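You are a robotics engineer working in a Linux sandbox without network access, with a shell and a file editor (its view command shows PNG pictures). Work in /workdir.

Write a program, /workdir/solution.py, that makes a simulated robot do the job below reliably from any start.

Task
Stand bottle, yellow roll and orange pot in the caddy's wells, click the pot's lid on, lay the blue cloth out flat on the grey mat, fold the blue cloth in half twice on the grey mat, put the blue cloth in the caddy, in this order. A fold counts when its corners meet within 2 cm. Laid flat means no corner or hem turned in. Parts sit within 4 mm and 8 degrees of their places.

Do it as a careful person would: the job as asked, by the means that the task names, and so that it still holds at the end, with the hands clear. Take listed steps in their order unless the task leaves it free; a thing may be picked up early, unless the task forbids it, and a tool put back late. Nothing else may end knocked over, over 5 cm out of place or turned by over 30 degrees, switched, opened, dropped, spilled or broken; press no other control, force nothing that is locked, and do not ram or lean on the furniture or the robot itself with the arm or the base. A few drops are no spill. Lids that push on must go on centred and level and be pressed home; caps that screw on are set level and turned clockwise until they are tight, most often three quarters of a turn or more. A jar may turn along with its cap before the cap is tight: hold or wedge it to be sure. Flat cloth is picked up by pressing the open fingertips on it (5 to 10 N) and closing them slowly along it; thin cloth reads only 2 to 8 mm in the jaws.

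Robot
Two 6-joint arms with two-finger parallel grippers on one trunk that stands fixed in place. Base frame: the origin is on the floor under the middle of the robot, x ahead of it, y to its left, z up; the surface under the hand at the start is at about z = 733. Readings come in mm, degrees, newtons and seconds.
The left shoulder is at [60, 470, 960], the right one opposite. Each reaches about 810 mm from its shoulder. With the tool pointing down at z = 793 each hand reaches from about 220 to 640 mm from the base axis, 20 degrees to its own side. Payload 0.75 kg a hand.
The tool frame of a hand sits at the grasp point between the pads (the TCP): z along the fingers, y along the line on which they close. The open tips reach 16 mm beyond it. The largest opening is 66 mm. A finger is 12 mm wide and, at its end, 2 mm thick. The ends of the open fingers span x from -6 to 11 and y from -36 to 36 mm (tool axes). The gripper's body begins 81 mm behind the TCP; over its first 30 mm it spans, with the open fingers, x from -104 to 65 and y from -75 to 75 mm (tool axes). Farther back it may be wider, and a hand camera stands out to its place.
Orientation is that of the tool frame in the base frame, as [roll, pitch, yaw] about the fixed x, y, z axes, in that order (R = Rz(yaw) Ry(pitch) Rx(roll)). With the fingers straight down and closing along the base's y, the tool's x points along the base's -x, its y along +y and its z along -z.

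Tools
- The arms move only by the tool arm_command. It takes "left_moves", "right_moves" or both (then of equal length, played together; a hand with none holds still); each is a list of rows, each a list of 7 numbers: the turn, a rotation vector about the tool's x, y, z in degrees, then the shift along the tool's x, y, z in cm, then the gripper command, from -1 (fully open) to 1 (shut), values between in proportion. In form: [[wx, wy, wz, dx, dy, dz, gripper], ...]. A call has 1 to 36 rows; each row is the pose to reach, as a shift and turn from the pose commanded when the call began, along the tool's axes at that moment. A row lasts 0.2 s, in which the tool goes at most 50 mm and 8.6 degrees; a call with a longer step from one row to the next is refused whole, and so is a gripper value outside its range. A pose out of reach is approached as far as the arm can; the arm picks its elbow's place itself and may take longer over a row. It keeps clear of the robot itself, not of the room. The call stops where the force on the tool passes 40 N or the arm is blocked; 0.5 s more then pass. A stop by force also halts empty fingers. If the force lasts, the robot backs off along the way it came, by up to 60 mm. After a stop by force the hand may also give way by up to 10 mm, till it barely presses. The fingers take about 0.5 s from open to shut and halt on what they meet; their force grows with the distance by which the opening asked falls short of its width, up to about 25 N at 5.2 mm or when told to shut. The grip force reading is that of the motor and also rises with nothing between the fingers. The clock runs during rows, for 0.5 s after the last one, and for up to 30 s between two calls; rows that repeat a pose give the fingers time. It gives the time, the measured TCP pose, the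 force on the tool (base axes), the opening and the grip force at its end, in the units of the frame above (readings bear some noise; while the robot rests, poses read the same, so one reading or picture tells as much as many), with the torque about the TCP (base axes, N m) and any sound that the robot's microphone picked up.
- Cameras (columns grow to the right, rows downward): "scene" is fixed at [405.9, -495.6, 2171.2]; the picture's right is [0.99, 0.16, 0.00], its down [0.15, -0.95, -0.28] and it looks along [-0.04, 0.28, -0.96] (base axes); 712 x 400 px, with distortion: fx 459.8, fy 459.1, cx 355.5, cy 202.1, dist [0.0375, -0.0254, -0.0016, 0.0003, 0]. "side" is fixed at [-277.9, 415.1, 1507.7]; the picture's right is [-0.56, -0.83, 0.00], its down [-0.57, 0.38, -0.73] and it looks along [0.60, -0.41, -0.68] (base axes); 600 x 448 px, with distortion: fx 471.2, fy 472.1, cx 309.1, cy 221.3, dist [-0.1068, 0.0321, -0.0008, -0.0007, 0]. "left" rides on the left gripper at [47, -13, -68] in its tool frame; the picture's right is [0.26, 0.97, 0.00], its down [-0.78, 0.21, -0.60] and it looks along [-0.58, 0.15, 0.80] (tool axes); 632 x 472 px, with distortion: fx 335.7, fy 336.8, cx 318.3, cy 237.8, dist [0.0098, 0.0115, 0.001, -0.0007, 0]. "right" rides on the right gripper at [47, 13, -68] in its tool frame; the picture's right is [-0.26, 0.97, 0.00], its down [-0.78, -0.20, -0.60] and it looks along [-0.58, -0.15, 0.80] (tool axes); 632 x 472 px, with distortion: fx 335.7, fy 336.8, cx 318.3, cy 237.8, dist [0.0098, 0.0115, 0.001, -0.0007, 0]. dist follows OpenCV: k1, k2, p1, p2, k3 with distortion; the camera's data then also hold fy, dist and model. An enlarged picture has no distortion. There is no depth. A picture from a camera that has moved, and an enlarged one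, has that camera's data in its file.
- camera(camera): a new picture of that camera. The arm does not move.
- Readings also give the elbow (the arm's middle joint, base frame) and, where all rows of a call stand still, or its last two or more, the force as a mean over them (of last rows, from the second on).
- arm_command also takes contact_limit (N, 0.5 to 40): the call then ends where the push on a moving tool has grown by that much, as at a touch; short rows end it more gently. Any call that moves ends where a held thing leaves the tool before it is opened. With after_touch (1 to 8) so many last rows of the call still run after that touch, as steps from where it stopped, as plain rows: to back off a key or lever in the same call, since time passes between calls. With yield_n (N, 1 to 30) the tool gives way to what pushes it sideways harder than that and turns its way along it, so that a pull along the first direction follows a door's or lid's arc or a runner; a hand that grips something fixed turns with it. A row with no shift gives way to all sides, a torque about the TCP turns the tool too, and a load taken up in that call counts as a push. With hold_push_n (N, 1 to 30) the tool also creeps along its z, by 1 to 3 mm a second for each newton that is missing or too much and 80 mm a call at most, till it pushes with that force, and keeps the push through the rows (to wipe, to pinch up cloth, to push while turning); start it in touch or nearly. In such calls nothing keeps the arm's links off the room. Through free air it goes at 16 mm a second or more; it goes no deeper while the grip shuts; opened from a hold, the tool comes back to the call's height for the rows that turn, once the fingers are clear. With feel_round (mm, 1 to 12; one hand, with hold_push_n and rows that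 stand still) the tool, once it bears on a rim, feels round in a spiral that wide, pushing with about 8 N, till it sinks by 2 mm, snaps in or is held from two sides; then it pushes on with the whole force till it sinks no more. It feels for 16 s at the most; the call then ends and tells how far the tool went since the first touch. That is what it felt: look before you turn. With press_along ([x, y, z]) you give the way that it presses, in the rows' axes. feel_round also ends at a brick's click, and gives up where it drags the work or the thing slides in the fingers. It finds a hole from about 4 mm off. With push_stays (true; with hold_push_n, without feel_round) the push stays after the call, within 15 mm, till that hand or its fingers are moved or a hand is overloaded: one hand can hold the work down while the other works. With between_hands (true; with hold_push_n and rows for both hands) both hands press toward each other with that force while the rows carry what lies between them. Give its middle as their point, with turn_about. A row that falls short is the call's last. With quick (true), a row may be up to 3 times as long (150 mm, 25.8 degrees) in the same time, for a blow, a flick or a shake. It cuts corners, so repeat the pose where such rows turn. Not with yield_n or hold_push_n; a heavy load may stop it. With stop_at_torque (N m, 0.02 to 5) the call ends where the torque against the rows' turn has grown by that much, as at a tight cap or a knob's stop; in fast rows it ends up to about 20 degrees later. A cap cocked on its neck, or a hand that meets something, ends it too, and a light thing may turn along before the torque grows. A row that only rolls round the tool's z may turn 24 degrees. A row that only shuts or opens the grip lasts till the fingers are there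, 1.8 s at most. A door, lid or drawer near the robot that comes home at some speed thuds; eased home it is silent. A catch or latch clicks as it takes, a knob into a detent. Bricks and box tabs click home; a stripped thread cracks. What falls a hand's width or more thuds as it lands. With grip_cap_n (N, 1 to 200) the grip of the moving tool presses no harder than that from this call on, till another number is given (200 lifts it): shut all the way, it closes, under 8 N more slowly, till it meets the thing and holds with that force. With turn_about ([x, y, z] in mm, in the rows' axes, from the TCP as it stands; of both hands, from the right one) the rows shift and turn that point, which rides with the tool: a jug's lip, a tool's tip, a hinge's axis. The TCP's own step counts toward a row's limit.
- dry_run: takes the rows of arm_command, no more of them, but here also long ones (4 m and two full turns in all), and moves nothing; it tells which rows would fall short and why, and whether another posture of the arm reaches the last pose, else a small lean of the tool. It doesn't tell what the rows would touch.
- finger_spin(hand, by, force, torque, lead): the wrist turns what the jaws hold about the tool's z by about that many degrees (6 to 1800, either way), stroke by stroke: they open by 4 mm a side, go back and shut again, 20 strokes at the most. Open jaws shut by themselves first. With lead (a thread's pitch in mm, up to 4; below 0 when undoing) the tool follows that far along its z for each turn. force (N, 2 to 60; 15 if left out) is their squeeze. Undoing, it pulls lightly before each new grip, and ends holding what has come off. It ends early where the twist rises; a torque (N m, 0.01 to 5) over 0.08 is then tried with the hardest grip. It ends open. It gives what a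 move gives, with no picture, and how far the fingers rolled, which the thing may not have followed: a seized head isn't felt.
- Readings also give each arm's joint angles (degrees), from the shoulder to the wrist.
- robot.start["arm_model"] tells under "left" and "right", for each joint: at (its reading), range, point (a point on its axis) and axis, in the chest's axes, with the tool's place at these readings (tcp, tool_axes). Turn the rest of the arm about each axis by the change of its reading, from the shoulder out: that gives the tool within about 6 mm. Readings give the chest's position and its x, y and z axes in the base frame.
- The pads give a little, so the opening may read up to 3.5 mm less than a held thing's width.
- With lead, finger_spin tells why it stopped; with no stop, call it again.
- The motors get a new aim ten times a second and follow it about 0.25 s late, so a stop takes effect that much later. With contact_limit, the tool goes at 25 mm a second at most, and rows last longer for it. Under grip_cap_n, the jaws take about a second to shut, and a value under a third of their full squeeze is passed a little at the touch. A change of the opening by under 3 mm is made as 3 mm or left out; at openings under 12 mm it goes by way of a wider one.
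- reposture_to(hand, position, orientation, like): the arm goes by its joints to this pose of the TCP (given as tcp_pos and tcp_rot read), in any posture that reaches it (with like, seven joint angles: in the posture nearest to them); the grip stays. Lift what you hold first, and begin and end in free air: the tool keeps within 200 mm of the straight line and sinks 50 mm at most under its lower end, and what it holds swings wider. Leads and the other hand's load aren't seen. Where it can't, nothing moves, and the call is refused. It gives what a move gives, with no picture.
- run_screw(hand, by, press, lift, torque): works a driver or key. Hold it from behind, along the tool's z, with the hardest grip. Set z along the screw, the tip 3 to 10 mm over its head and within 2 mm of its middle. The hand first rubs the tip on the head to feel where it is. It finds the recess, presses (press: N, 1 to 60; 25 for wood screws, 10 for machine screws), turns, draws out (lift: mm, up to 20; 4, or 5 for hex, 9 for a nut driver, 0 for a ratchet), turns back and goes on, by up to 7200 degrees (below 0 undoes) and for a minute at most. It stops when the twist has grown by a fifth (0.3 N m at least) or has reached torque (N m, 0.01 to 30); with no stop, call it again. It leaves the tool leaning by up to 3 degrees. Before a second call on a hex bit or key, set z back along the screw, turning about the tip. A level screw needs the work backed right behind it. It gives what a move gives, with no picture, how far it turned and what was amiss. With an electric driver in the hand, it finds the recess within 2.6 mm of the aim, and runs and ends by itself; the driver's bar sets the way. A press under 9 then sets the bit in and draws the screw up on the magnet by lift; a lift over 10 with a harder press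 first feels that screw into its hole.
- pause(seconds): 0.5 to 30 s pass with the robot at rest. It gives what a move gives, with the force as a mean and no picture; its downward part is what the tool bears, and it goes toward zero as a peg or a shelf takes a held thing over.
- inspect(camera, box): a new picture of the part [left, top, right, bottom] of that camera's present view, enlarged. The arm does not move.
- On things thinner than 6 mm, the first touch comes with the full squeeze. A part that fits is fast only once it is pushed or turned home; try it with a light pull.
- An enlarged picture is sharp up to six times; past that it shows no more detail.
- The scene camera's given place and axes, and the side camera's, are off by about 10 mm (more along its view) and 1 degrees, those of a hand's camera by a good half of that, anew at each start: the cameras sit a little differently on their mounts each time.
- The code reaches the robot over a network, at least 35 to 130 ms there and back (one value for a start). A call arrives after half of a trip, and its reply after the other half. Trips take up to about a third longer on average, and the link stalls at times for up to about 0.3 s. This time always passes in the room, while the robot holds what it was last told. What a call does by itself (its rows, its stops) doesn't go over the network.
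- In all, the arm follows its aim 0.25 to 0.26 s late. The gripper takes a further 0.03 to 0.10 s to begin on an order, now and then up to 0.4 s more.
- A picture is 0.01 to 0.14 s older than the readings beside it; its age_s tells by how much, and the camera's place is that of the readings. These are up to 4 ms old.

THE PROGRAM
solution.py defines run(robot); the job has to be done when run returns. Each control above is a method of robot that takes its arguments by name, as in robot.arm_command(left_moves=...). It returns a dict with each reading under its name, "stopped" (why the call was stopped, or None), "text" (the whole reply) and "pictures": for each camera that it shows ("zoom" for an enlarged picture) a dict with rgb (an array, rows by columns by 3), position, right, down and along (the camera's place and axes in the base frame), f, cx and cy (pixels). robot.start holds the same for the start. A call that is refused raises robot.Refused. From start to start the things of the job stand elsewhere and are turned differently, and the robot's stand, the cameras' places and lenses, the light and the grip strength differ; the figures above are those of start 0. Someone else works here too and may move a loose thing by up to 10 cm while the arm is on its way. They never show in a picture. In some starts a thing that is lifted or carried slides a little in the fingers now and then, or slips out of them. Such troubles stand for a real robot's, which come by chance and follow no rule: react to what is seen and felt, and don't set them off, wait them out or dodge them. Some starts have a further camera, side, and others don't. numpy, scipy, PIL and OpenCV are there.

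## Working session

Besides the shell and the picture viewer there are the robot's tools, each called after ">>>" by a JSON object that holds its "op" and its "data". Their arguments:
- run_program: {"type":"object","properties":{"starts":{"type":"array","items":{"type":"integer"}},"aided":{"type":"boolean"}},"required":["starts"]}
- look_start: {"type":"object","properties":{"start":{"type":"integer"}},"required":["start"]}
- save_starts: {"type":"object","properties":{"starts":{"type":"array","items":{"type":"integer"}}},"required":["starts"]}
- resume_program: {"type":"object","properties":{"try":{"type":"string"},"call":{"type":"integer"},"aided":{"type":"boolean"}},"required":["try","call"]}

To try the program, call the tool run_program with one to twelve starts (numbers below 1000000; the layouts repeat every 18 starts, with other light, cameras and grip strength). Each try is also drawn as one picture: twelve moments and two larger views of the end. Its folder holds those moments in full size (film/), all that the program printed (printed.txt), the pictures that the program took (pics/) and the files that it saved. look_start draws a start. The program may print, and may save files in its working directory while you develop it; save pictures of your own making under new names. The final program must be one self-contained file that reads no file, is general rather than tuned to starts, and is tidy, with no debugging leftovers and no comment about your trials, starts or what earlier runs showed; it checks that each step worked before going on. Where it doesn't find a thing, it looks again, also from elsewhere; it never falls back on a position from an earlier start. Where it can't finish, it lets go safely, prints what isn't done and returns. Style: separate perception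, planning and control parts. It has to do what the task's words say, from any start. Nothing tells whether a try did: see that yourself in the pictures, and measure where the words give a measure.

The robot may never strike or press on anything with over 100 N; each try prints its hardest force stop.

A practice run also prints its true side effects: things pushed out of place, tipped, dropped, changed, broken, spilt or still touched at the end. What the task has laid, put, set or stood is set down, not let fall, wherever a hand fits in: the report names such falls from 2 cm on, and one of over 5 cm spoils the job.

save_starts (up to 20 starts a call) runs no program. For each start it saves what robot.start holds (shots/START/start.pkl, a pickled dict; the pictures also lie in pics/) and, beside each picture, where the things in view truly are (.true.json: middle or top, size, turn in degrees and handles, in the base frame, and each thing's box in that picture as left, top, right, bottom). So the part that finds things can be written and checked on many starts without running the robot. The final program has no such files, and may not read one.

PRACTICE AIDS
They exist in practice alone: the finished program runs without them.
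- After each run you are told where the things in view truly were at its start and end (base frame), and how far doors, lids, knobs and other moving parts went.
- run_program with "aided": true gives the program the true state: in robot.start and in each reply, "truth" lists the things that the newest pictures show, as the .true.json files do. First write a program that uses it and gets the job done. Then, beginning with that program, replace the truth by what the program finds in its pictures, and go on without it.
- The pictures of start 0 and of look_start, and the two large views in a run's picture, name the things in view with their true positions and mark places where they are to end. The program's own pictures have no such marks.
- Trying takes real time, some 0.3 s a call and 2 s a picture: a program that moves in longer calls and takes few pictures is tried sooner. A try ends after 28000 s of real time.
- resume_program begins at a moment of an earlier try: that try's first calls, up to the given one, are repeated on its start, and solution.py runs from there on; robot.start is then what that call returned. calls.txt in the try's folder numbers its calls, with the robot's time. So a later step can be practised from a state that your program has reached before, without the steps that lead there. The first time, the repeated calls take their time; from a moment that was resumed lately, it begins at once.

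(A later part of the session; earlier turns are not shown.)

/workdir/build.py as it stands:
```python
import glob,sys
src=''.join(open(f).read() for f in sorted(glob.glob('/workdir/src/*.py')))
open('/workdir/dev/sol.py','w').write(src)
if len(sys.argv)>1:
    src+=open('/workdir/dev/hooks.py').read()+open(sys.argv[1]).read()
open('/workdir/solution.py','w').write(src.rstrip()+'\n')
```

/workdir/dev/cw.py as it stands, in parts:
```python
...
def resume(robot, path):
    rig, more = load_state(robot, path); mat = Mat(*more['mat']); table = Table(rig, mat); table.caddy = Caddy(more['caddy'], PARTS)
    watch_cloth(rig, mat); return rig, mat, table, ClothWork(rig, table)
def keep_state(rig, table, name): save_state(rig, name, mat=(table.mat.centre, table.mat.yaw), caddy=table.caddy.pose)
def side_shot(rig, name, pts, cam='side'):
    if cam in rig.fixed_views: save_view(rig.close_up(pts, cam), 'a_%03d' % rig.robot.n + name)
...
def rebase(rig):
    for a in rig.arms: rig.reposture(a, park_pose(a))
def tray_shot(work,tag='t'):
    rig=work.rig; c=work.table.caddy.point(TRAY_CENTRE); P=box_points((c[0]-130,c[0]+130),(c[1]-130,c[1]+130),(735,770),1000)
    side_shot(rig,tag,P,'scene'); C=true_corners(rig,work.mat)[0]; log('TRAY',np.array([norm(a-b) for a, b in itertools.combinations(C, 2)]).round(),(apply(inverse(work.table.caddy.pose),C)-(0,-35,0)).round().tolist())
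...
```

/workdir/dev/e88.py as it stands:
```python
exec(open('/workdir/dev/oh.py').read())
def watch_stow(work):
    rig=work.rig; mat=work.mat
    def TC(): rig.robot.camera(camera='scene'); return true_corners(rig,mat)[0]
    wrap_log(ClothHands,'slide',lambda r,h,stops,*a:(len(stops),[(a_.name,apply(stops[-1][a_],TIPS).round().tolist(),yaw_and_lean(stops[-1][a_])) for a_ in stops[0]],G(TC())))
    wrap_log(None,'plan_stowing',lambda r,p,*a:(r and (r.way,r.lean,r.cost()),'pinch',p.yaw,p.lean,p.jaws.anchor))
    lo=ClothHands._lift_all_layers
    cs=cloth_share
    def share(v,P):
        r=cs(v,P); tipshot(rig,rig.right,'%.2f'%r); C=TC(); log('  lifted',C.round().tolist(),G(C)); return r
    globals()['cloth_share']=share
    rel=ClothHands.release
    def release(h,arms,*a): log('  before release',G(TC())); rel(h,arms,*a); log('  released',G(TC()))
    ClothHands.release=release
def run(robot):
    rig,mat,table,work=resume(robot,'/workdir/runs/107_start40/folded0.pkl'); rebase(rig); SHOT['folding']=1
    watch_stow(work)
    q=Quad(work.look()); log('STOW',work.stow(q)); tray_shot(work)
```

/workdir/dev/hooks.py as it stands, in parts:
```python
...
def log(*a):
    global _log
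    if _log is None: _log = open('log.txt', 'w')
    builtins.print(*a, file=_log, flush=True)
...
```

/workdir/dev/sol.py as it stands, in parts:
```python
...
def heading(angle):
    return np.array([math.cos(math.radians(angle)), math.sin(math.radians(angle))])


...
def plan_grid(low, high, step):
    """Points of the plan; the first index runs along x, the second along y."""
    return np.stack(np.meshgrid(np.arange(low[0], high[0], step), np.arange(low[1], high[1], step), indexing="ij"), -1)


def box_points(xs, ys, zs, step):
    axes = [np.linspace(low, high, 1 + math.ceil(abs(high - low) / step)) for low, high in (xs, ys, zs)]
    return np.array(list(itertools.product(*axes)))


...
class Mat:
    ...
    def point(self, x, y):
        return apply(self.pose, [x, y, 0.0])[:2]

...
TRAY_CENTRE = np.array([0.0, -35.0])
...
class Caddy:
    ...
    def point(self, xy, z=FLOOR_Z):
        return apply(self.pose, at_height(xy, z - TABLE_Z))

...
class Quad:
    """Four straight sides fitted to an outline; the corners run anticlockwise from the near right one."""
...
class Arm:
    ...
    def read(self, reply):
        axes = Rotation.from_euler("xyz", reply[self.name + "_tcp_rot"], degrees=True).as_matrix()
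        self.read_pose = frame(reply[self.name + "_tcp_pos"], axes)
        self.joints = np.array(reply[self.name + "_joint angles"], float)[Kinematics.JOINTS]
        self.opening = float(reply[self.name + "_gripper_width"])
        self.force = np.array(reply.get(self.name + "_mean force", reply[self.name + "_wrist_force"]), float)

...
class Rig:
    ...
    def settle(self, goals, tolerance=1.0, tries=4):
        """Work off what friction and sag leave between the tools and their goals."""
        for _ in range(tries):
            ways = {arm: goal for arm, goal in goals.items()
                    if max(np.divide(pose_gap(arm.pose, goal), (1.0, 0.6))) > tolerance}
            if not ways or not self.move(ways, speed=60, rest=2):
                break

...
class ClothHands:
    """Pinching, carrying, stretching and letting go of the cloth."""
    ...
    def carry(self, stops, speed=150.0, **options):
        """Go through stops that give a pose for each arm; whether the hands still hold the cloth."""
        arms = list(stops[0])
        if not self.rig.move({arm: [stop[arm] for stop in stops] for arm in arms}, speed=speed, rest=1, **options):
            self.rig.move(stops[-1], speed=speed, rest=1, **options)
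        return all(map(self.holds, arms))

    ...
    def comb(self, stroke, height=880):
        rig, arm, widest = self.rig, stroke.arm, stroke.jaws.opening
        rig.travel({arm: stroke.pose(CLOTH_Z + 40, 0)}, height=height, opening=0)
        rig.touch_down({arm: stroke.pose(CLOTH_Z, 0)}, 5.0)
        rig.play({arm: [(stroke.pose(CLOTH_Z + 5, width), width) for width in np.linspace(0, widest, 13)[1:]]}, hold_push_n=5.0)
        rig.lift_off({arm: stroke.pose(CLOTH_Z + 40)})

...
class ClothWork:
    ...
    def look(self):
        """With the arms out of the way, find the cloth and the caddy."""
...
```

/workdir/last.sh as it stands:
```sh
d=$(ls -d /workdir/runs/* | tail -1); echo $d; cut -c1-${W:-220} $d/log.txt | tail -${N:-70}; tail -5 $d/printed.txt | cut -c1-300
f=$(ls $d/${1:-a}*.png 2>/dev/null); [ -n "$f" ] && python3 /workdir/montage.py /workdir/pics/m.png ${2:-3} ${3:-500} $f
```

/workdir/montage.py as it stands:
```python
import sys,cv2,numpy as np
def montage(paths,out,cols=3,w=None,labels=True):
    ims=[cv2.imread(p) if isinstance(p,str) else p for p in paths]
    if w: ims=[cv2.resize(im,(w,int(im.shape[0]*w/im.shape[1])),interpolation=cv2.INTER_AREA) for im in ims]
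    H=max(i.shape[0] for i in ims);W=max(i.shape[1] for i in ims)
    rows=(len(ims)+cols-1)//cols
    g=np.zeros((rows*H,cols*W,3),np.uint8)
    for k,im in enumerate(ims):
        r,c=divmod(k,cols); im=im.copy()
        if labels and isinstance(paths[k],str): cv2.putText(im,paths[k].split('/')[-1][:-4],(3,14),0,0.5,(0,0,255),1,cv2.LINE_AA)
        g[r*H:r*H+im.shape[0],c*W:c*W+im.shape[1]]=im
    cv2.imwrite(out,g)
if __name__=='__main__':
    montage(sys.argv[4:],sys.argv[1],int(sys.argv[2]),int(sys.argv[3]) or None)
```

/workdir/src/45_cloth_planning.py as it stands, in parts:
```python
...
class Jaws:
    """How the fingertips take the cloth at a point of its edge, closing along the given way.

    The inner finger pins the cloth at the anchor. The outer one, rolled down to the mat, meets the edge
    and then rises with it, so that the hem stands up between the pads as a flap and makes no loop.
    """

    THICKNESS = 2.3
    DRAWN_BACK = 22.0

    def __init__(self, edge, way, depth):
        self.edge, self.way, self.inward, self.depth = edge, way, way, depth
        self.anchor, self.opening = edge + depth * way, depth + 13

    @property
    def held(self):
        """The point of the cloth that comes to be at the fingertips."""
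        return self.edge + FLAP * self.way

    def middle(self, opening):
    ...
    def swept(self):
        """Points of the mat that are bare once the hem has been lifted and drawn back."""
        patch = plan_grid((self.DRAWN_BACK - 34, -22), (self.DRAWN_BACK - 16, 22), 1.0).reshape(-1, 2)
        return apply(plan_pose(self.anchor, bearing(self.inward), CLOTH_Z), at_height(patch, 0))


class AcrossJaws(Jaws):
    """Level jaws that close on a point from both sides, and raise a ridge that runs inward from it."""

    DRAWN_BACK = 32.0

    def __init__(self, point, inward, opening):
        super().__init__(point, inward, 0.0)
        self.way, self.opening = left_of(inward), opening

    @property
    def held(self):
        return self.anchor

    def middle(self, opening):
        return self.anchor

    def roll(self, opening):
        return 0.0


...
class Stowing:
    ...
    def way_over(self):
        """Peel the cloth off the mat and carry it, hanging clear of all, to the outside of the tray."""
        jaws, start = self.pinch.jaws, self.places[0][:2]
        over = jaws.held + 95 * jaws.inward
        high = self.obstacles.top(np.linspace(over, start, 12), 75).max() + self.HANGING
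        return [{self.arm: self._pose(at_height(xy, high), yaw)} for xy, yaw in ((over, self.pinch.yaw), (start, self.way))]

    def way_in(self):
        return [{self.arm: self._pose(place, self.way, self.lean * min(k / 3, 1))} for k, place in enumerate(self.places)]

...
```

View /workdir/pics/m.png

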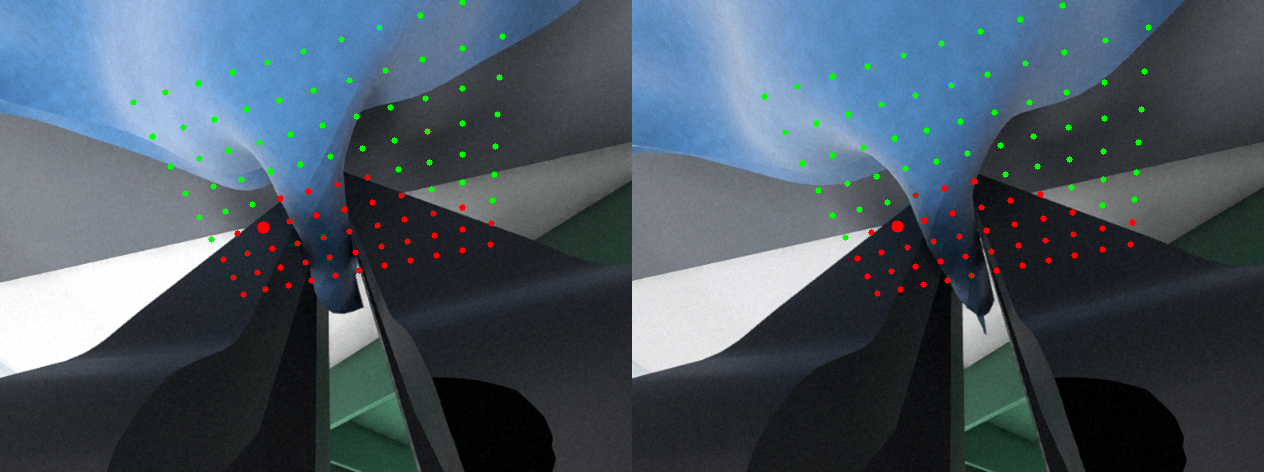

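```bash
cd /workdir && python3 - <<'EOF'
p='src/45_cloth_planning.py'; s=open(p).read()
s=s.replace("""    DRAWN_BACK = 22.0

    def __init__(self, edge""","""    DRAWN_BACK = 22.0
    SWEPT = ((-12, -22), (6, 22))

    def __init__(self, edge""")
s=s.replace("""        patch = plan_grid((self.DRAWN_BACK - 34, -22), (self.DRAWN_BACK - 16, 22), 1.0).reshape(-1, 2)
""","""        patch = plan_grid(*self.SWEPT, 1.0).reshape(-1, 2)
""")
s=s.replace("""    DRAWN_BACK = 32.0
""","""    DRAWN_BACK = 32.0
    SWEPT = ((15, -38), (33, -18))
""")
open(p,'w').write(s)
EOF
cat > dev/e89.py <<'EOF'
exec(open('/workdir/dev/e88.py').read())
def run(robot):
    rig,mat,table,work=resume(robot,'/workdir/runs/107_start40/folded0.pkl'); rebase(rig); SHOT['folding']=1
    watch_stow(work)
    def stow(h,s):
        c=table.caddy.point(TRAY_CENTRE); P=box_points((c[0]-170,c[0]+170),(c[1]-150,c[1]+220),(735,900),1000)
        h.carry(s.way_over(),speed=120); keep_state(rig,table,'hang')
        for stop in s.way_in():
            h.carry([stop],speed=70); side_shot(rig,'a',P,'side'); side_shot(rig,'b',P,'scene')
        rig.settle(stop,3.0,tries=2); h.release([s.arm],heading(s.way),0.0); h.comb(s.stroke,0)
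    ClothHands.stow=stow
    q=Quad(work.look()); log('STOW',work.stow(q)); tray_shot(work)
EOF
python3 build.py dev/e89.py
```

```text
(no output)
```

>>> {"op": "resume_program", "data": {"try": "107_start40", "call": 605, "aided": true}}

```text
start 40: the program ran to its end; ended at 817 s after 66 calls; force stops 0; side effects: none; picture: runs/117_start40/film.png
truly, at the start (base frame, mm): caddy middle [445.0, -421.0, 745.0], turned 124.0 degrees; small cleaner bottle middle [378.0, 152.0, 782.0], turned -74.0 degrees; bag roll middle [413.0, 332.0, 772.0], turned -99.0 degrees; shard pot middle [305.0, 357.0, 760.0], turned 19.0 degrees; shard pot lid middle [272.0, 181.0, 743.0], turned -93.0 degrees; blue cloth middle [563.0, 232.0, 749.0], its own corners [[578.0, 329.0, 731.0], [577.0, 238.0, 731.0], [502.0, 91.0, 734.0], [646.0, 225.0, 732.0]], 27% lying open; grey mat top [425.0, -71.0, 733.0], turned -90.0 degrees; caddy top [474.0, -402.0, 734.0], turned 124.0 degrees
truly, at the end (base frame, mm): caddy middle [445.0, -421.0, 745.0], turned 124.0 degrees; small cleaner bottle middle [403.0, -535.0, 786.0], turned -1.0 degrees; bag roll middle [320.0, -411.0, 776.0], turned -117.0 degrees; shard pot middle [360.0, -471.0, 764.0], turned -17.0 degrees; shard pot lid middle [360.0, -471.0, 801.0], turned -71.0 degrees; blue cloth middle [484.0, -398.0, 740.0], its own corners [[476.0, -489.0, 737.0], [492.0, -495.0, 743.0], [481.0, -507.0, 739.0], [484.0, -492.0, 736.0]], 27% lying open; grey mat top [425.0, -71.0, 733.0], turned -90.0 degrees; caddy top [474.0, -401.0, 734.0], turned 124.0 degrees
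truly, parts that move: white order box left lid wing turns from 90 (shut) to 0 (open) degrees: 0 at the start, 0 to 0 on the way, 0 at the end; white order box left back ear turns from 90 (shut) to 0 (open) degrees: 0 at the start, 0 to 0 on the way, 0 at the end; white order box lid flap turns from 90 (shut) to 0 (open) degrees: 0 at the start, 0 to 0 on the way, 0 at the end; white order box left side turns from 90 (shut) to 0 (open) degrees: 0 at the start, 0 to 0 on the way, 0 at the end; white order box lid turns from 90 (shut) to 0 (open) degrees: -0 at the start, -0 to -0 on the way, -0 at the end
```

```bash
cd /workdir && sh last.sh 'a_*[abt].' 4 400; d=runs/117_start40; python3 montage.py pics/m.png 5 380 $d/a_*a.png $d/a_*b.png $d/a_*t.png
```

```text
/workdir/runs/117_start40
LOOK 611 0.26 spread 0.26 diam 204 len [145. 150. 155. 149.] skew 3 blunt [0.6 7.7 8.  1.3] wav 1.2 c [-39.  58.] gaps [14. 16.  6. 22.  9. 16.] [[450, 71, 734], [445, 63, 744], [465, 64, 734], [450, 67, 738]]
     .slide 47 [('right', [403.0, -176.0, 738.0], (-83.75014235717671, array([0., 0.])))] 21
LOOK 624 0.27 spread 0.26 diam 205 len [148. 154. 153. 147.] skew 5 blunt [11.4  6.5  3.1  1.4] wav 1.2 c [ -33. -110.] gaps [13. 16.  5. 21.  8. 16.] [[415, -273, 733], [412, -267, 744], [400, -278, 731], [413, -270, 73
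     .plan_stowing (-100.72812920339288, 4, 8.021483533976967) pinch -89.63623540762998 0 [ 404.4 -263.2]
     .cloth_share 0.26
  lifted [[403.0, -232.0, 764.0], [404.0, -232.0, 776.0], [404.0, -248.0, 767.0], [403.0, -231.0, 762.0]] 18
     .pinch r y-89 l0 -> 2.3
saved hang at call 638 real 118
  before release 19
  released 20
LOOK 670 0.27 spread 0.27 diam 213 len [156. 150. 155. 151.] skew 1 blunt [10.9  3.1  4.5  4. ] wav 4.0 c [  59. -329.] gaps [18. 19.  9. 17. 11. 16.] [[485, -484, 737], [501, -490, 743], [490, -502, 739], [493, -487, 73
STOW True
TRAY [18. 19.  9. 17. 11. 16.] [[-73.0, 48.0, 7.0], [-87.0, 38.0, 13.0], [-91.0, 54.0, 9.0], [-80.0, 43.0, 6.0]]
```

View /workdir/pics/m.png

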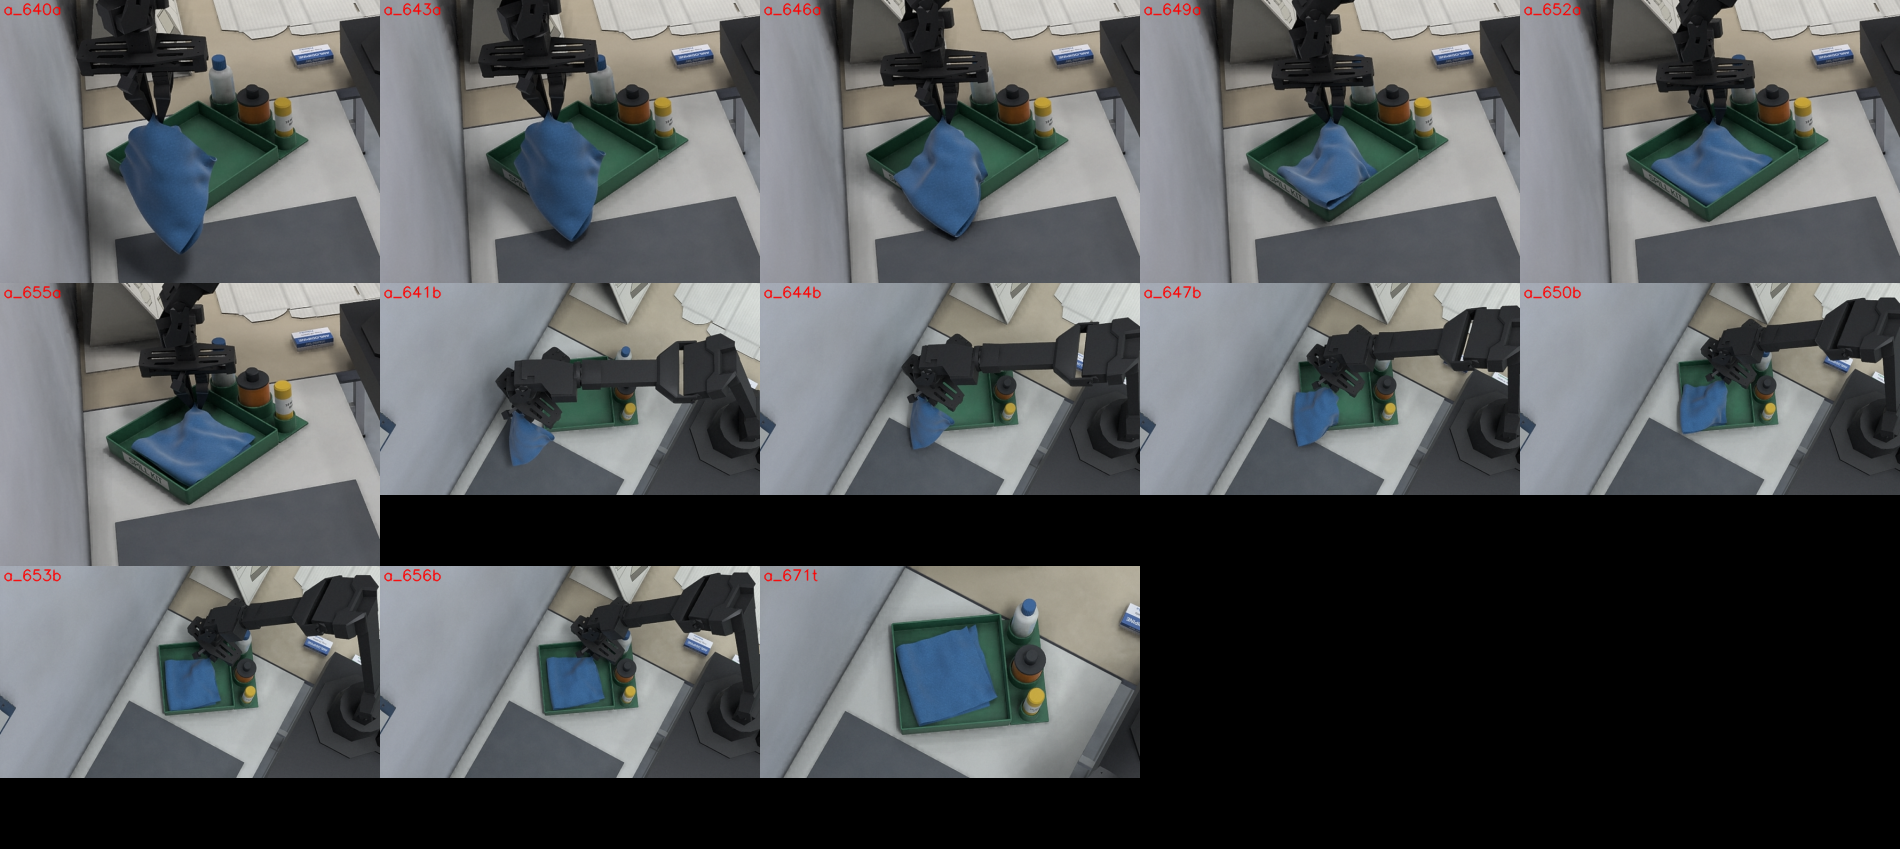

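```bash
cd /workdir && python3 dev/ms.py 106; grep -h "out of reach" runs/106_start*/log.txt | cut -c1-260 | head -30
```

```text
48F 
   411: .27t .36t .38t .53sl .62S+ .84S-x .83S- .96C .95sl .60S+ .99C |582| 1=25 t=24 o0- o0- o2- o0-x o4+ 2=154 
   699: .24t .28t .43tx .43t .45t .37slRRRx .37sl .54S+x .56S+x .56S+x .57t .49slx .48sl .70S+ |928| 1=22 t=22 o0+ 2=20 s=39? 
   1012: .26f .45t .48t .55t .52sl .64S+ .99S+ .98C .99C .99S+x |1173| 1=19 t=18
49 
   386: .19t .32sl .28S+ .99C .99S- |470| 1=11 t=11 o2+ 2=18 s=28? 
   552: .25fx .25f .39t .38tx .38sl .56sl .41t .36sl .80S- .99C .99S- .99C |735| 1=20? t=21? o3- o1- o1+ 2=20 s=14 
   838: .25f .43t .31slRRRx .31slx .31t .42tx .42tx .42tx .42t .31t .37t .29tx .29t .45slRRRRR .41t .54sl 1096 Stopped: the cloth could not be laid flat. Not in the c
50 
   407: .20tx .20t .39tx .39t .43sl .70S+x .71S+x .71S+ |533| 1=14 t=13 o1+ 2=15 s=15? 
   630: .26t .37t .38t .50sl .69S+ .99S- .99S+ .98C .99S- |775| 1=10? t=11? o1+ 2=25? s=28 
   879: .27fRRRx .27f .44t .41tx .42t .45sl .66S+ .99C .98C |1015| 1=11 t=10
51 
   363: .25t .40sl .80S- .00C .00S- .00C .00S+ .99C .00C .00S- |518| 1=4 t=4 o2+ 2=58? 
   579: .29t .21tx .21t .40sl .82S- .99C |666| 1=5 t=3 o4- o2 o1- o1+ 2=9 s=30 
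   775: .26f .43t .39slx .39slx .39sl .44sl .44S+ .45sl .48slx .48sl .48t .40t .33t .44t .45sl .63S+ 1036 Stopped: the cloth could not be laid flat. Not in the c
52RRRRR 
   420: .20t .38sl .98C .98S- .00C |493| 1=21 t=22 o2+ 2=17RRRRR s=28? 
   578: .13f .37t .38t .49sl .39sl .38t .41sl .58S+!! .99C .99C .99C .98C .98S+ .00C .99S+x |810| 1=21 t=20 o1- o0- o3- o0-x o3+ 2=17RRRRR s=33? 
   942: .14f!! .51tx .51t .38tx .38tx .37t .33tx .33tx .34t .54t .43sl .53S+ .00S- |1138| 1=20 t=20
53 
   646: .21t .35tx .36slx .35t .43sl .66S+ .90S- |757| 1=13 t=13 o3+ 2=23 s=80? 
   845: .21f .36t .42slRRR .45slx .47slx .47sl .55S+ .00C |973| 1=10 t=10 o3- o1- o1- o3-x o0+ 2=17 s=38? 
   1103: .28f .42t .39t .33t .64S+ .86S- .99C .99S- |1233|FFF 1=197?
54 
   426: .24tRRRx .23t .37t .35slx .35sl .78S- |534| 1=9 t=6 o3+ 2=15 s=16 
   640: .24f .36tx .36t .48t .43sl .43S+ .44sl .40tx .41tx .41t .42sl .70S+ .99C .99S- |867| 1=11 t=11 o3+ 2=32? s=47 
   974: .27f .33t .33t .55sl .63S+ .86S- .98C .98C .99S+ .00C .00S+x .01S+! |1166| 1=14 t=13
55 
   551: .24t .52t .36slx .35sl .63S+x .63S+ .94S-x .94C .96S- .98C .98S+ .97C .97S- |753| 1=8 t=8 o2- o2- o1+ 2=15 s=43? 
   854: .19fx .19f .39t .43sl .40sl .39t .36t .48sl .56S+ .53sl .46sl .81S- .00C |1071| 1=8 t=8? o3+ 2=41?
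56 
   370: .18t .49sl .41sl .41t .38tx .37tx .38sl .47S+ .34sl .37S+ .40sl .39sl .61S+ |600| 1=11 t=10 o1+ 2=18 s=20 
   687: .24f .21t .29t .34sl .28slx .29sl .36S+ .95C .94S+x .95S+ .98C .98S+ |888| 1=23 t=22 o1- o3- o4+ 2=23? s=32
57 
   393: .23tx .23tx .23t .48sl .51S+ .00C |480|x 1=8 t=8 o4- o1- o1- o0-x 
   577: .48t .36t .39t .44sl .64S+ .00C .00C .99S-x .95S- |711| 1=7 t=6 o3+ 2=9 s=19 
   812: .24fRRRRRRRRRR .22fRRRRRRRRR .22fRRRRRRRRRRRR .24fRRRRRRRRRxR .24fRRRRRRRRR .10fRRRRRRRRR .20fRRRRRRRRRR .21fRRRRRRRRRRxR .11fRRRRRRRRRR .20fRRRRRRRRRxR .19fRRRRRRRRR .14fRRRRRRRRRxR .15fRRRRRRRRRRxR .15fRRRRRRRRRxR .15fRRRRRRRRRxR .15fRRRRRRRRRR 1105 Stopped: the cloth could not be laid flat. Not in the cR
58 
   412: .27t .28sl .48S+x .50sl .38t .49sl .48sl .62S+ .00S- |566| 1=10 t=9 o2- o0+ 2=18? s=39? 
   668: .27f .36t .42slx .42sl .52S+ .84S- .99S- |784| 1=26 
   806: .50t!! .20t .44t .49slx .53slx .52t .34sl .53S+ .98C .98S- |969| 1=25 t=25
59 
   434: .22tx .23tx .23t .38tx .37tx .36t .30tx .30t .38slx .39slx .40sl .65S+ .98C .98S- |652| 1=11 t=12 o3- o3+ 2=26 s=38? 
   748: .14f .34tx .34t .44t .46t .52sl .77S- .99C .99S- .99C .98S+ .98C .99C .98S- |942| 1=7 t=7 o4+ 2=13 s=64? 
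   1023: .28f .51t .47slx .49sl .69S+ .97C .97S+ .98C .99S+x .97C .98S+ .97C .98S+x .96C .97S+ |1244| 1=20 t=20
   [text] 788 ['left hand out of reach, approached as far as the arm can: row 5 (row 5: joint 6 at its end (1 is at the shoulder); short by 1.0 mm and 1.0 degrees)']
   [text] 789 ['left hand out of reach, approached as far as the arm can: row 1 (row 1: joint 6 at its end (1 is at the shoulder); short by 7.0 mm and 4.0 degrees)']
   [text] 790 ['left hand out of reach, approached as far as the arm can: row 1 (row 1: joint 6 at its end (1 is at the shoulder); short by 14.0 mm and 8.0 degrees)']
   [text] 879 ['left hand out of reach, approached as far as the arm can: row 5 (row 5: joint 6 at its end (1 is at the shoulder); short by 1.0 mm and 1.0 degrees)']
   [text] 880 ['left hand out of reach, approached as far as the arm can: row 1 (row 1: joint 6 at its end (1 is at the shoulder); short by 12.0 mm and 8.0 degrees)']
   [text] 881 ['left hand out of reach, approached as far as the arm can: row 1 (row 1: joint 6 at its end (1 is at the shoulder); short by 12.0 mm and 7.0 degrees)']
   [text] 1055 ['left hand out of reach, approached as far as the arm can: row 5 (row 5: joint 6 at its end (1 is at the shoulder); short by 0.0 mm and 0.0 degrees)']
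   [text] 1056 ['left hand out of reach, approached as far as the arm can: row 1 (row 1: joint 6 at its end (1 is at the shoulder); short by 7.0 mm and 4.0 degrees)']
   [text] 1057 ['left hand out of reach, approached as far as the arm can: row 1 (row 1: joint 6 at its end (1 is at the shoulder); short by 13.0 mm and 6.0 degrees)']
   [text] 1059 ['left hand out of reach, approached as far as the arm can: row 15 (row 15: joint 6 at its end (1 is at the shoulder); short by 1.0 mm and 4.0 degrees)']
   [text] 1060 ['left hand out of reach, approached as far as the arm can: row 2 (row 2: joint 6 at its end (1 is at the shoulder); short by 12.0 mm and 7.0 degrees)']
   [text] 891 ['right hand out of reach, approached as far as the arm can: row 5 (row 5: joint 6 at its end (1 is at the shoulder); short by 1.0 mm and 1.0 degrees)']
   [text] 892 ['right hand out of reach, approached as far as the arm can: row 1 (row 1: joint 6 at its end (1 is at the shoulder); short by 18.0 mm and 7.0 degrees)']
   [text] 893 ['right hand out of reach, approached as far as the arm can: row 1 (row 1: joint 6 at its end (1 is at the shoulder); short by 18.0 mm and 7.0 degrees)']
   [text] 352 ['right hand out of reach, approached as far as the arm can: row 1 (row 1: joint 2 at its end (1 is at the shoulder); short by 12.0 mm and 0.0 degrees)']
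   [text] 362 ['right hand out of reach, approached as far as the arm can: row 1 (row 1: joint 2 at its end (1 is at the shoulder); short by 11.0 mm and 1.0 degrees)']
   [text] 364 ['right hand out of reach, approached as far as the arm can: row 3 (row 3: joint 2 at its end (1 is at the shoulder); short by 12.0 mm and 1.0 degrees)']
   [text] 376 ['right hand out of reach, approached as far as the arm can: row 4 (row 4: joint 2 at its end (1 is at the shoulder); short by 10.0 mm and 0.0 degrees)']
   [text] 378 ['right hand out of reach, approached as far as the arm can: row 2 (row 2: joint 2 at its end (1 is at the shoulder); short by 7.0 mm and 0.0 degrees)']
   [text] 565 ['right hand out of reach, approached as far as the arm can: row 36 (row 36: joint 6 at its end (1 is at the shoulder); short by 2.0 mm and 7.0 degrees)']
   [text] 566 ['right hand out of reach, approached as far as the arm can: row 1 (row 1: joint 6 at its end (1 is at the shoulder); short by 11.0 mm and 6.0 degrees)']
   [text] 567 ['right hand out of reach, approached as far as the arm can: row 1 (row 1: joint 6 at its end (1 is at the shoulder); short by 8.0 mm and 3.0 degrees)']
   [text] 568 ['right hand out of reach, approached as far as the arm can: row 1 (row 1: joint 6 at its end (1 is at the shoulder); short by 9.0 mm and 3.0 degrees)']
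   [text] 569 ['right hand out of reach, approached as far as the arm can: row 1 (row 1: joint 6 at its end (1 is at the shoulder); short by 8.0 mm and 2.0 degrees)']
   [text] 929 ['right hand out of reach, approached as far as the arm can: row 36 (row 36: joint 6 at its end (1 is at the shoulder); short by 1.0 mm and 7.0 degrees)']
   [text] 930 ['right hand out of reach, approached as far as the arm can: row 1 (row 1: joint 6 at its end (1 is at the shoulder); short by 11.0 mm and 6.0 degrees)']
   [text] 931 ['right hand out of reach, approached as far as the arm can: row 1 (row 1: joint 6 at its end (1 is at the shoulder); short by 8.0 mm and 3.0 degrees)']
   [text] 932 ['right hand out of reach, approached as far as the arm can: row 1 (row 1: joint 6 at its end (1 is at the shoulder); short by 9.0 mm and 2.0 degrees)']
   [text] 933 ['right hand out of reach, approached as far as the arm can: row 1 (row 1: joint 6 at its end (1 is at the shoulder); short by 8.0 mm and 2.0 degrees)']
   [text] 890 ['right hand out of reach, approached as far as the arm can: row 13 (row 13: joint 6 at its end (1 is at the shoulder); short by 11.0 mm and 4.0 degrees)']
```

```bash
cd /workdir && sed -n 95,208p src/10_geometry.py
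```

```text
    along = pose[:3, 2]
    lean = unit(along[:2]) * math.degrees(math.atan2(norm(along[:2]), -along[2]))
    level = rotation([lean[1], -lean[0], 0.0]).T @ pose[:3, :3]
    return bearing(-level[:2, 0]), lean


def pose_gap(a, b):
    return norm(a[:3, 3] - b[:3, 3]), norm(rotation_vector(a[:3, :3].T @ b[:3, :3]))


def blend(a, b, share):
    turn = rotation(share * rotation_vector(b[:3, :3] @ a[:3, :3].T))
    return frame(a[:3, 3] + share * (b[:3, 3] - a[:3, 3]), turn @ a[:3, :3])


def rectangle(half_x, half_y):
    return np.array([[half_x, half_y], [-half_x, half_y], [-half_x, -half_y], [half_x, -half_y]], float)


def plan_grid(low, high, step):
    """Points of the plan; the first index runs along x, the second along y."""
    return np.stack(np.meshgrid(np.arange(low[0], high[0], step), np.arange(low[1], high[1], step), indexing="ij"), -1)


def box_points(xs, ys, zs, step):
    axes = [np.linspace(low, high, 1 + math.ceil(abs(high - low) / step)) for low, high in (xs, ys, zs)]
    return np.array(list(itertools.product(*axes)))


class Kinematics:
    """One arm's joint chain, with the offsets by which its motors misread it."""

    LEAST_WRIST_BEND = 10.0
    JOINTS = [0, 1, 3, 4, 5, 6]

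    def __init__(self, model, chest):
        self.rest = np.array(model["at"], float)[self.JOINTS]
        self.limits = np.array(model["range"], float)[self.JOINTS]
        self.points = apply(chest, model["point"])[self.JOINTS]
        self.axes = np.array([unit(chest[:3, :3] @ model["axis"][j]) for j in self.JOINTS])
        tool_axes = Rotation.from_matrix(np.array(model["tool_axes"]).T).as_matrix()
        self.tool = chest @ frame(model["tcp"], tool_axes)
        self.shoulder, self.elbow, self.wrist = self.points[[1, 2, 4]]
        self.upper = norm(self.elbow - self.shoulder)
        self.fore = norm(self.wrist - self.elbow)
        self.hand = norm(self.tool[:3, 3] - self.wrist)
        self.rest_angles = self._link_angles(self.tool)
        self.signs = np.array([np.sign(self.axes[0, 2]), 1, 1,
                               np.sign(self.axes[3] @ (self.wrist - self.elbow)), 1,
                               np.sign(self.axes[5] @ self.tool[:3, 2])])
        self.joint_offsets = np.zeros(6)
        self.base_offset = np.zeros(3)

    def forward(self, joints):
        pose = np.eye(4)
        for axis, point, angle in zip(self.axes, self.points, joints - self.rest):
            turn = rotation(axis * angle)
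            pose = pose @ frame(point - turn @ point, turn)
        return pose @ self.tool

    def _link_angles(self, pose):
        """Azimuth, shoulder, elbow, forearm roll, wrist bend and tool roll, elbow up."""
        reach = pose[:3, 3] - self.hand * pose[:3, 2] - self.shoulder
        span = min(norm(reach), self.upper + self.fore - 1e-6)
        azimuth = bearing(reach)
        rise = math.degrees(math.atan2(reach[2], norm(reach[:2])))
        opening = math.degrees(math.acos(np.clip(
            (self.upper ** 2 + span ** 2 - self.fore ** 2) / (2 * self.upper * span), -1, 1)))
        bend = 180 - math.degrees(math.acos(np.clip(
            (self.upper ** 2 + self.fore ** 2 - span ** 2) / (2 * self.upper * self.fore), -1, 1)))
        forearm = rotation(azimuth * UP) @ rotation([0, bend - rise - opening, 0])
        wrist = forearm.T @ pose[:3, :3]
        along = wrist[:, 2]
        roll = math.degrees(math.atan2(along[1], -along[2]))
        pitch = math.degrees(math.acos(np.clip(along[0], -1, 1)))
        if abs(roll) > 110:
            roll, pitch = wrap(roll + 180), -pitch
        rest = (rotation([roll, 0, 0]) @ rotation([0, pitch, 0])).T @ wrist
        spin = math.degrees(math.atan2(rest[2, 1], rest[1, 1]))
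        return np.array([azimuth, -rise - opening, bend, roll, pitch, spin])

    def solve(self, pose):
        """Joint angles that truly put the tool at the pose."""
        angles = self._link_angles(shifted(pose, -self.base_offset))
        return wrap(self.rest + self.signs * (angles - self.rest_angles))

    def shoulder_to_wrist(self, pose):
        return pose[:3, 3] - self.hand * pose[:3, 2] - self.base_offset - self.shoulder

    def slack(self, pose):
        """How far the wrist is from the stretched arm's length, in mm."""
        return self.upper + self.fore - norm(self.shoulder_to_wrist(pose))

    def reaches(self, pose, slack=10.0):
        if self.slack(pose) < slack:
            return False
        joints = self.solve(pose) - self.joint_offsets
        within_limits = np.all(joints > self.limits[:, 0] + 4) and np.all(joints < self.limits[:, 1] - 4)
        return bool(within_limits and joints[4] > self.LEAST_WRIST_BEND)

    def azimuth(self, point):
        return bearing(np.asarray(point)[:2] - self.shoulder[:2])

    def true_pose(self, read_pose, joints):
        drift = self.forward(joints + self.joint_offsets) @ inverse(self.forward(joints))
        return shifted(drift @ read_pose, self.base_offset)

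    def motor_pose(self, pose, lead=0.0):
        """The pose to command for the given true one, with the joints led on by some degrees."""
        joints = self.solve(pose)
        drift = self.forward(joints - self.joint_offsets + lead) @ inverse(self.forward(joints))
        return drift @ shifted(pose, -self.base_offset)
```

```bash
cd /workdir && awk '/saved heap2/{f=1} f' runs/106_start57/log.txt | cut -c1-250 | head -40; sed -n 1,94p src/10_geometry.py | grep -n "def " ; grep -n "unwound" src/*
```

```text
saved heap2 at call 812 real 1970
LOOK 815 0.25 spread 0.24 diam 196
     .plan fetch 1 [0. 1.] stalled 0
   [text] 822 ['right hand out of reach, approached as far as the arm can: row 6 (row 6: joint 6 at its end (1 is at the shoulder); short by 5.0 mm and 6.0 degrees)']
   [text] 823 ['right hand out of reach, approached as far as the arm can: row 1 (row 1: joint 6 at its end (1 is at the shoulder); short by 13.0 mm and 6.0 degrees)']
   [text] 824 ['right hand out of reach, approached as far as the arm can: row 1 (row 1: joint 6 at its end (1 is at the shoulder); short by 13.0 mm and 4.0 degrees)']
   [text] 826 ['right hand out of reach, approached as far as the arm can: row 14 (row 14: joint 6 at its end (1 is at the shoulder); short by 1.0 mm and 6.0 degrees)']
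     .pinch r y-152 l-16 -> 1.2
   [text] 828 ['right hand out of reach, approached as far as the arm can: row 17 (row 17: joint 4 at its end (1 is at the shoulder); short by 3.0 mm and 4.0 degrees)']
   [text] 829 ['right hand out of reach, approached as far as the arm can: row 12 (row 12: joint 4 at its end (1 is at the shoulder); short by 3.0 mm and 4.0 degrees)']
   [text] 830 ['right hand out of reach, approached as far as the arm can: row 14 (row 14: joint 6 at its end (1 is at the shoulder); short by 8.0 mm and 8.0 degrees)']
   [text] 831 ['right hand out of reach, approached as far as the arm can: row 1 (row 1: joint 6 at its end (1 is at the shoulder); short by 25.0 mm and 7.0 degrees)']
   [text] 832 ['right hand out of reach, approached as far as the arm can: row 5 (row 5: joint 6 at its end (1 is at the shoulder); short by 9.0 mm and 1.0 degrees)']
   [text] 833 ['right hand out of reach, approached as far as the arm can: row 3 (row 3: joint 6 at its end (1 is at the shoulder); short by 11.0 mm and 2.0 degrees)']
LOOK 836 0.24 spread 0.22 diam 197
     .plan fetch 1 [0. 1.] stalled 0
   [text] 842 ['right hand out of reach, approached as far as the arm can: row 5 (row 5: joint 4 at its end (1 is at the shoulder); short by 2.0 mm and 1.0 degrees)']
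   [text] 843 ['right hand out of reach, approached as far as the arm can: row 1 (row 1: joint 4 at its end (1 is at the shoulder); short by 5.0 mm and 5.0 degrees)']
   [text] 844 ['right hand out of reach, approached as far as the arm can: row 1 (row 1: joint 4 at its end (1 is at the shoulder); short by 6.0 mm and 5.0 degrees)']
     .pinch r y144 l0 -> 1.9
   [text] 846 ['right hand out of reach, approached as far as the arm can: row 20 (row 20: joint 4, 6 at its end (1 is at the shoulder); short by 4.0 mm and 7.0 degrees)']
   [text] 847 ['right hand out of reach, approached as far as the arm can: row 1 (row 1: joint 4, 6 at its end (1 is at the shoulder); short by 11.0 mm and 7.0 degrees)']
   [text] 848 ['right hand out of reach, approached as far as the arm can: row 1 (row 1: joint 4, 6 at its end (1 is at the shoulder); short by 11.0 mm and 7.0 degrees)']
   [text] 849 ['right hand out of reach, approached as far as the arm can: row 1 (row 1: joint 4, 6 at its end (1 is at the shoulder); short by 28.0 mm and 6.0 degrees)']
   [text] 850 ['right hand out of reach, approached as far as the arm can: row 3 (row 3: joint 4, 6 at its end (1 is at the shoulder); short by 7.0 mm and 1.0 degrees)']
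   [text] 851 ['right hand out of reach, approached as far as the arm can: row 5 (row 5: joint 4, 6 at its end (1 is at the shoulder); short by 25.0 mm and 4.0 degrees)']
LOOK 854 0.23 spread 0.22 diam 182
     .plan fetch 1 [0. 1.] stalled 0
   [text] 857 ['right hand out of reach, approached as far as the arm can: row 1 (row 1: joint 4 at its end (1 is at the shoulder); short by 19.0 mm and 4.0 degrees)']
   [text] 859 ['right hand out of reach, approached as far as the arm can: row 1 (row 1: joint 4 at its end (1 is at the shoulder); short by 18.0 mm and 5.0 degrees)']
   [text] 861 ['right hand out of reach, approached as far as the arm can: row 1 (row 1: joint 4 at its end (1 is at the shoulder); short by 0.0 mm and 0.0 degrees)']
   [text] 862 ['right hand out of reach, approached as far as the arm can: row 1 (row 1: joint 4 at its end (1 is at the shoulder); short by 6.0 mm and 2.0 degrees)']
   [text] 863 ['right hand out of reach, approached as far as the arm can: row 1 (row 1: joint 4 at its end (1 is at the shoulder); short by 8.0 mm and 1.0 degrees)']
   [text] 864 ['right hand out of reach, approached as far as the arm can: row 1 (row 1: joint 4 at its end (1 is at the shoulder); short by 11.0 mm and 1.0 degrees)']
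     .pinch r y33 l-12 -> 1.2
   [text] 866 ['right hand out of reach, approached as far as the arm can: row 1 (row 1: joint 4 at its end (1 is at the shoulder); short by 11.0 mm and 3.0 degrees)']
   [text] 867 ['right hand out of reach, approached as far as the arm can: row 1 (row 1: joint 4, 6 at its end (1 is at the shoulder); short by 5.0 mm and 1.0 degrees)']
   [text] 868 ['right hand out of reach, approached as far as the arm can: row 1 (row 1: joint 4, 6 at its end (1 is at the shoulder); short by 24.0 mm and 6.0 degrees)']
   [text] 869 ['right hand out of reach, approached as far as the arm can: row 1 (row 1: joint 4, 6 at its end (1 is at the shoulder); short by 27.0 mm and 6.0 degrees)']
   [text] 870 ['right hand out of reach, approached as far as the arm can: row 5 (row 5: joint 6 at its end (1 is at the shoulder); short by 9.0 mm and 1.0 degrees)']
9:def norm(v):
13:def unit(v):
18:def wrap(angle):
22:def bearing(v):
26:def heading(angle):
30:def left_of(v):
34:def at_height(xy, z):
40:def rotation(vector):
45:def rotation_vector(matrix):
49:def swing(start, end):
55:def tilt(pose):
59:def frame(position=(0, 0, 0), axes=None):
67:def inverse(pose):
71:def apply(pose, points):
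75:def shifted(pose, shift):
79:def nudged(pose, change):
84:def plan_pose(xy, yaw, z=0.0):
88:def hand_pose(position, yaw, lean=(0.0, 0.0)):
93:def yaw_and_lean(pose):
src/45_cloth_planning.py:517:        wound = [np.array([arm.unwound(yaw_and_lean(stop[arm])[0], stop[arm]) for stop in stops]) for arm in self.arms]
src/45_cloth_planning.py:626:        turn = arm.unwound(self.way, poses[1]) - arm.unwound(self.pinch.yaw, poses[0])
src/50_control.py:63:        yaw0, yaw1 = (self.unwound(yaw, pose) for yaw, pose in ((yaw0, start), (yaw1, end)))
src/50_control.py:67:    def unwound(self, yaw, pose):
src/70_parts.py:229:        start_yaw = arm.unwound(yaw_and_lean(arm.pose)[0], arm.pose)
```

```bash
cd /workdir && grep -l "078_start36" dev/*.py; f=$(grep -l "078_start36" dev/*.py | tail -1); cat $f; ls -d runs/*start36; d=$(ls -d runs/*start36 | tail -1); cut -c1-220 $d/log.txt | tail -30; awk '/saved flat2/{f=1} f' runs/106_start53/log.txt | cut -c1-250 | head -20
```

```text
dev/e60.py
exec(open('/workdir/dev/cw.py').read())
def run(robot):
    rig,mat,table,work=resume(robot,'/workdir/runs/078_start36/flat0.pkl'); rebase(rig); ob=table.obstacles(); H=work.hands; a=rig.left
    def show(tag):
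        rig.robot.camera(camera='scene'); t=rig.robot.thing('blue cloth'); log(tag,t and t['own_corners'][2],'tips',a.tips.round(),'F',a.force,'w',a.opening); return t and t['own_corners'][2][2]>732.5
    for rep in range(2):
        cl=work.look(); tip=cl.corner_at((cl.outline@[.2,1]).argmax()) if rep==0 else cl.corner_at(np.abs(np.linalg.norm(cl.outline-c,axis=1)-170+0).__add__(cl.outline[:,0]*.05).argmin())
        p=plan_pinches(a,tip_jaws(cl,tip,20),-90,ob)[0][1]
        if not H.pinch([p]): return
        base=p.pose(CLOTH_Z+8,0); rig.go(a,base,speed=60,pressing=True); d=at_height(np.array([330,480])-p.jaws.anchor,0)
        for k in np.linspace(0,1,7)[1:]:
            ok=rig.go(a,shifted(base,k*d),speed=60,pressing=True,rest=1); show('%.1f'%k)
            if not H.holds(a) or not ok: break
        c=true_corners(rig,mat)[0][2,:2]
        H.release([a],np.zeros(2))
    work.look(); show('end')
runs/078_start36
runs/079_start36
runs/080_start36
runs/081_start36
LOOK 529 0.69 spread 0.69 diam 368
     ._pinch l1 y-31 l0 -> 1.5 [-4. -0. 11.]
0.2 [286.0, -103.0, 730.0] tips [469. 239. 744.] F [ 3.5 -1.6 -0.9] w 1.5
0.3 [286.0, -103.0, 730.0] tips [442. 285. 744.] F [ 3.1 -1.3 -2.3] w 1.5
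0.5 [286.0, -103.0, 730.0] tips [413. 329. 745.] F [ 2.  -2.7 -2.1] w 1.5
0.7 [286.0, -103.0, 730.0] tips [385. 367. 746.] F [ 1.2 -8.1 -2.7] w 1.5
0.8 [290.0, -76.0, 730.0] tips [357. 408. 746.] F [  0.7 -12.   -2.6] w 1.5
1.0 [294.0, -28.0, 730.0] tips [330. 459. 744.] F [  2.  -11.6  -2.4] w 1.5
LOOK 558 0.52 spread 0.51 diam 322
     ._pinch l1 y-110 l28 -> 2.1 [-2. -5. 18.]
0.2 [294.0, -29.0, 730.0] tips [280. 176. 748.] F [ 2.5 -8.5 -2.2] w 2.1
0.3 [291.0, 20.0, 730.0] tips [288. 230. 751.] F [  1.5 -13.   -2.7] w 2.1
0.5 [290.0, 78.0, 730.0] tips [298. 288. 750.] F [  2.1 -11.7  -3.7] w 2.1
0.7 [291.0, 135.0, 730.0] tips [307. 344. 748.] F [ -1.6 -12.1   1.5] w 2.1
0.8 [295.0, 191.0, 730.0] tips [315. 401. 747.] F [ -2.3 -11.2   0.4] w 2.1
1.0 [286.0, 297.0, 731.0] tips [331. 472. 743.] F [-1.4 -1.1  1. ] w 2.1
LOOK 586 0.56 spread 0.52 diam 298
end [286.0, 297.0, 731.0] tips [147. 218. 995.] F [-1.3  2.7  0.1] w 39.9
saved flat2 at call 1233 real 2997
     .pinch l y-89 l8 -> 1.9 r y90 l0 -> 1.9
   [text] 1244 ['stopped in row 5 (left hand): the force on the tool passed its limit at 40 N (the readings are from after the stop); the commanded pose is now the measured one']
   [text] 1245 ['stopped in row 4 (left hand): the force on the tool passed its limit at 40 N (the readings are from after the stop); the commanded pose is now the measured one']
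LOOK 1246 0.88 spread 0.69 diam 370 len [199. 290. 204. 299.] skew 8 blunt [0.9 2.4 0.  3.2] wav 3.4 c [-20.  20.] gaps [288. 384. 272. 258. 390. 285.] [[588, 182, 734], [558, -104, 736], [313, -74, 811], [317, 202, 743]]
     aim [[-0.0, -2.0], [-0.0, -1.0]]
   [text] 1247 ['stopped in row 4 (left hand): the force on the tool passed its limit at 40 N (the readings are from after the stop); the commanded pose is now the measured one']
     ._follow 1250 [[0.0, 0.0], [0.0, 0.0]] [0. 0.]
     ._follow 1253 [[0.0, 0.0], [0.0, 0.0]] [0. 0.]
LOOK 1259 0.65 spread 0.65 diam 349 len [213. 290. 180. 285.] skew 10 blunt [19.5  3.2  2.5  3.6] wav 13.5 c [12. 13.] gaps [286. 301. 197. 106. 329. 275.] [[607, 171, 734], [560, -110, 735], [456, -88, 738], [410, 182, 738]]
RESULT fold1 197 judged False
1262 The caddy is packed
END 1262 3055
```

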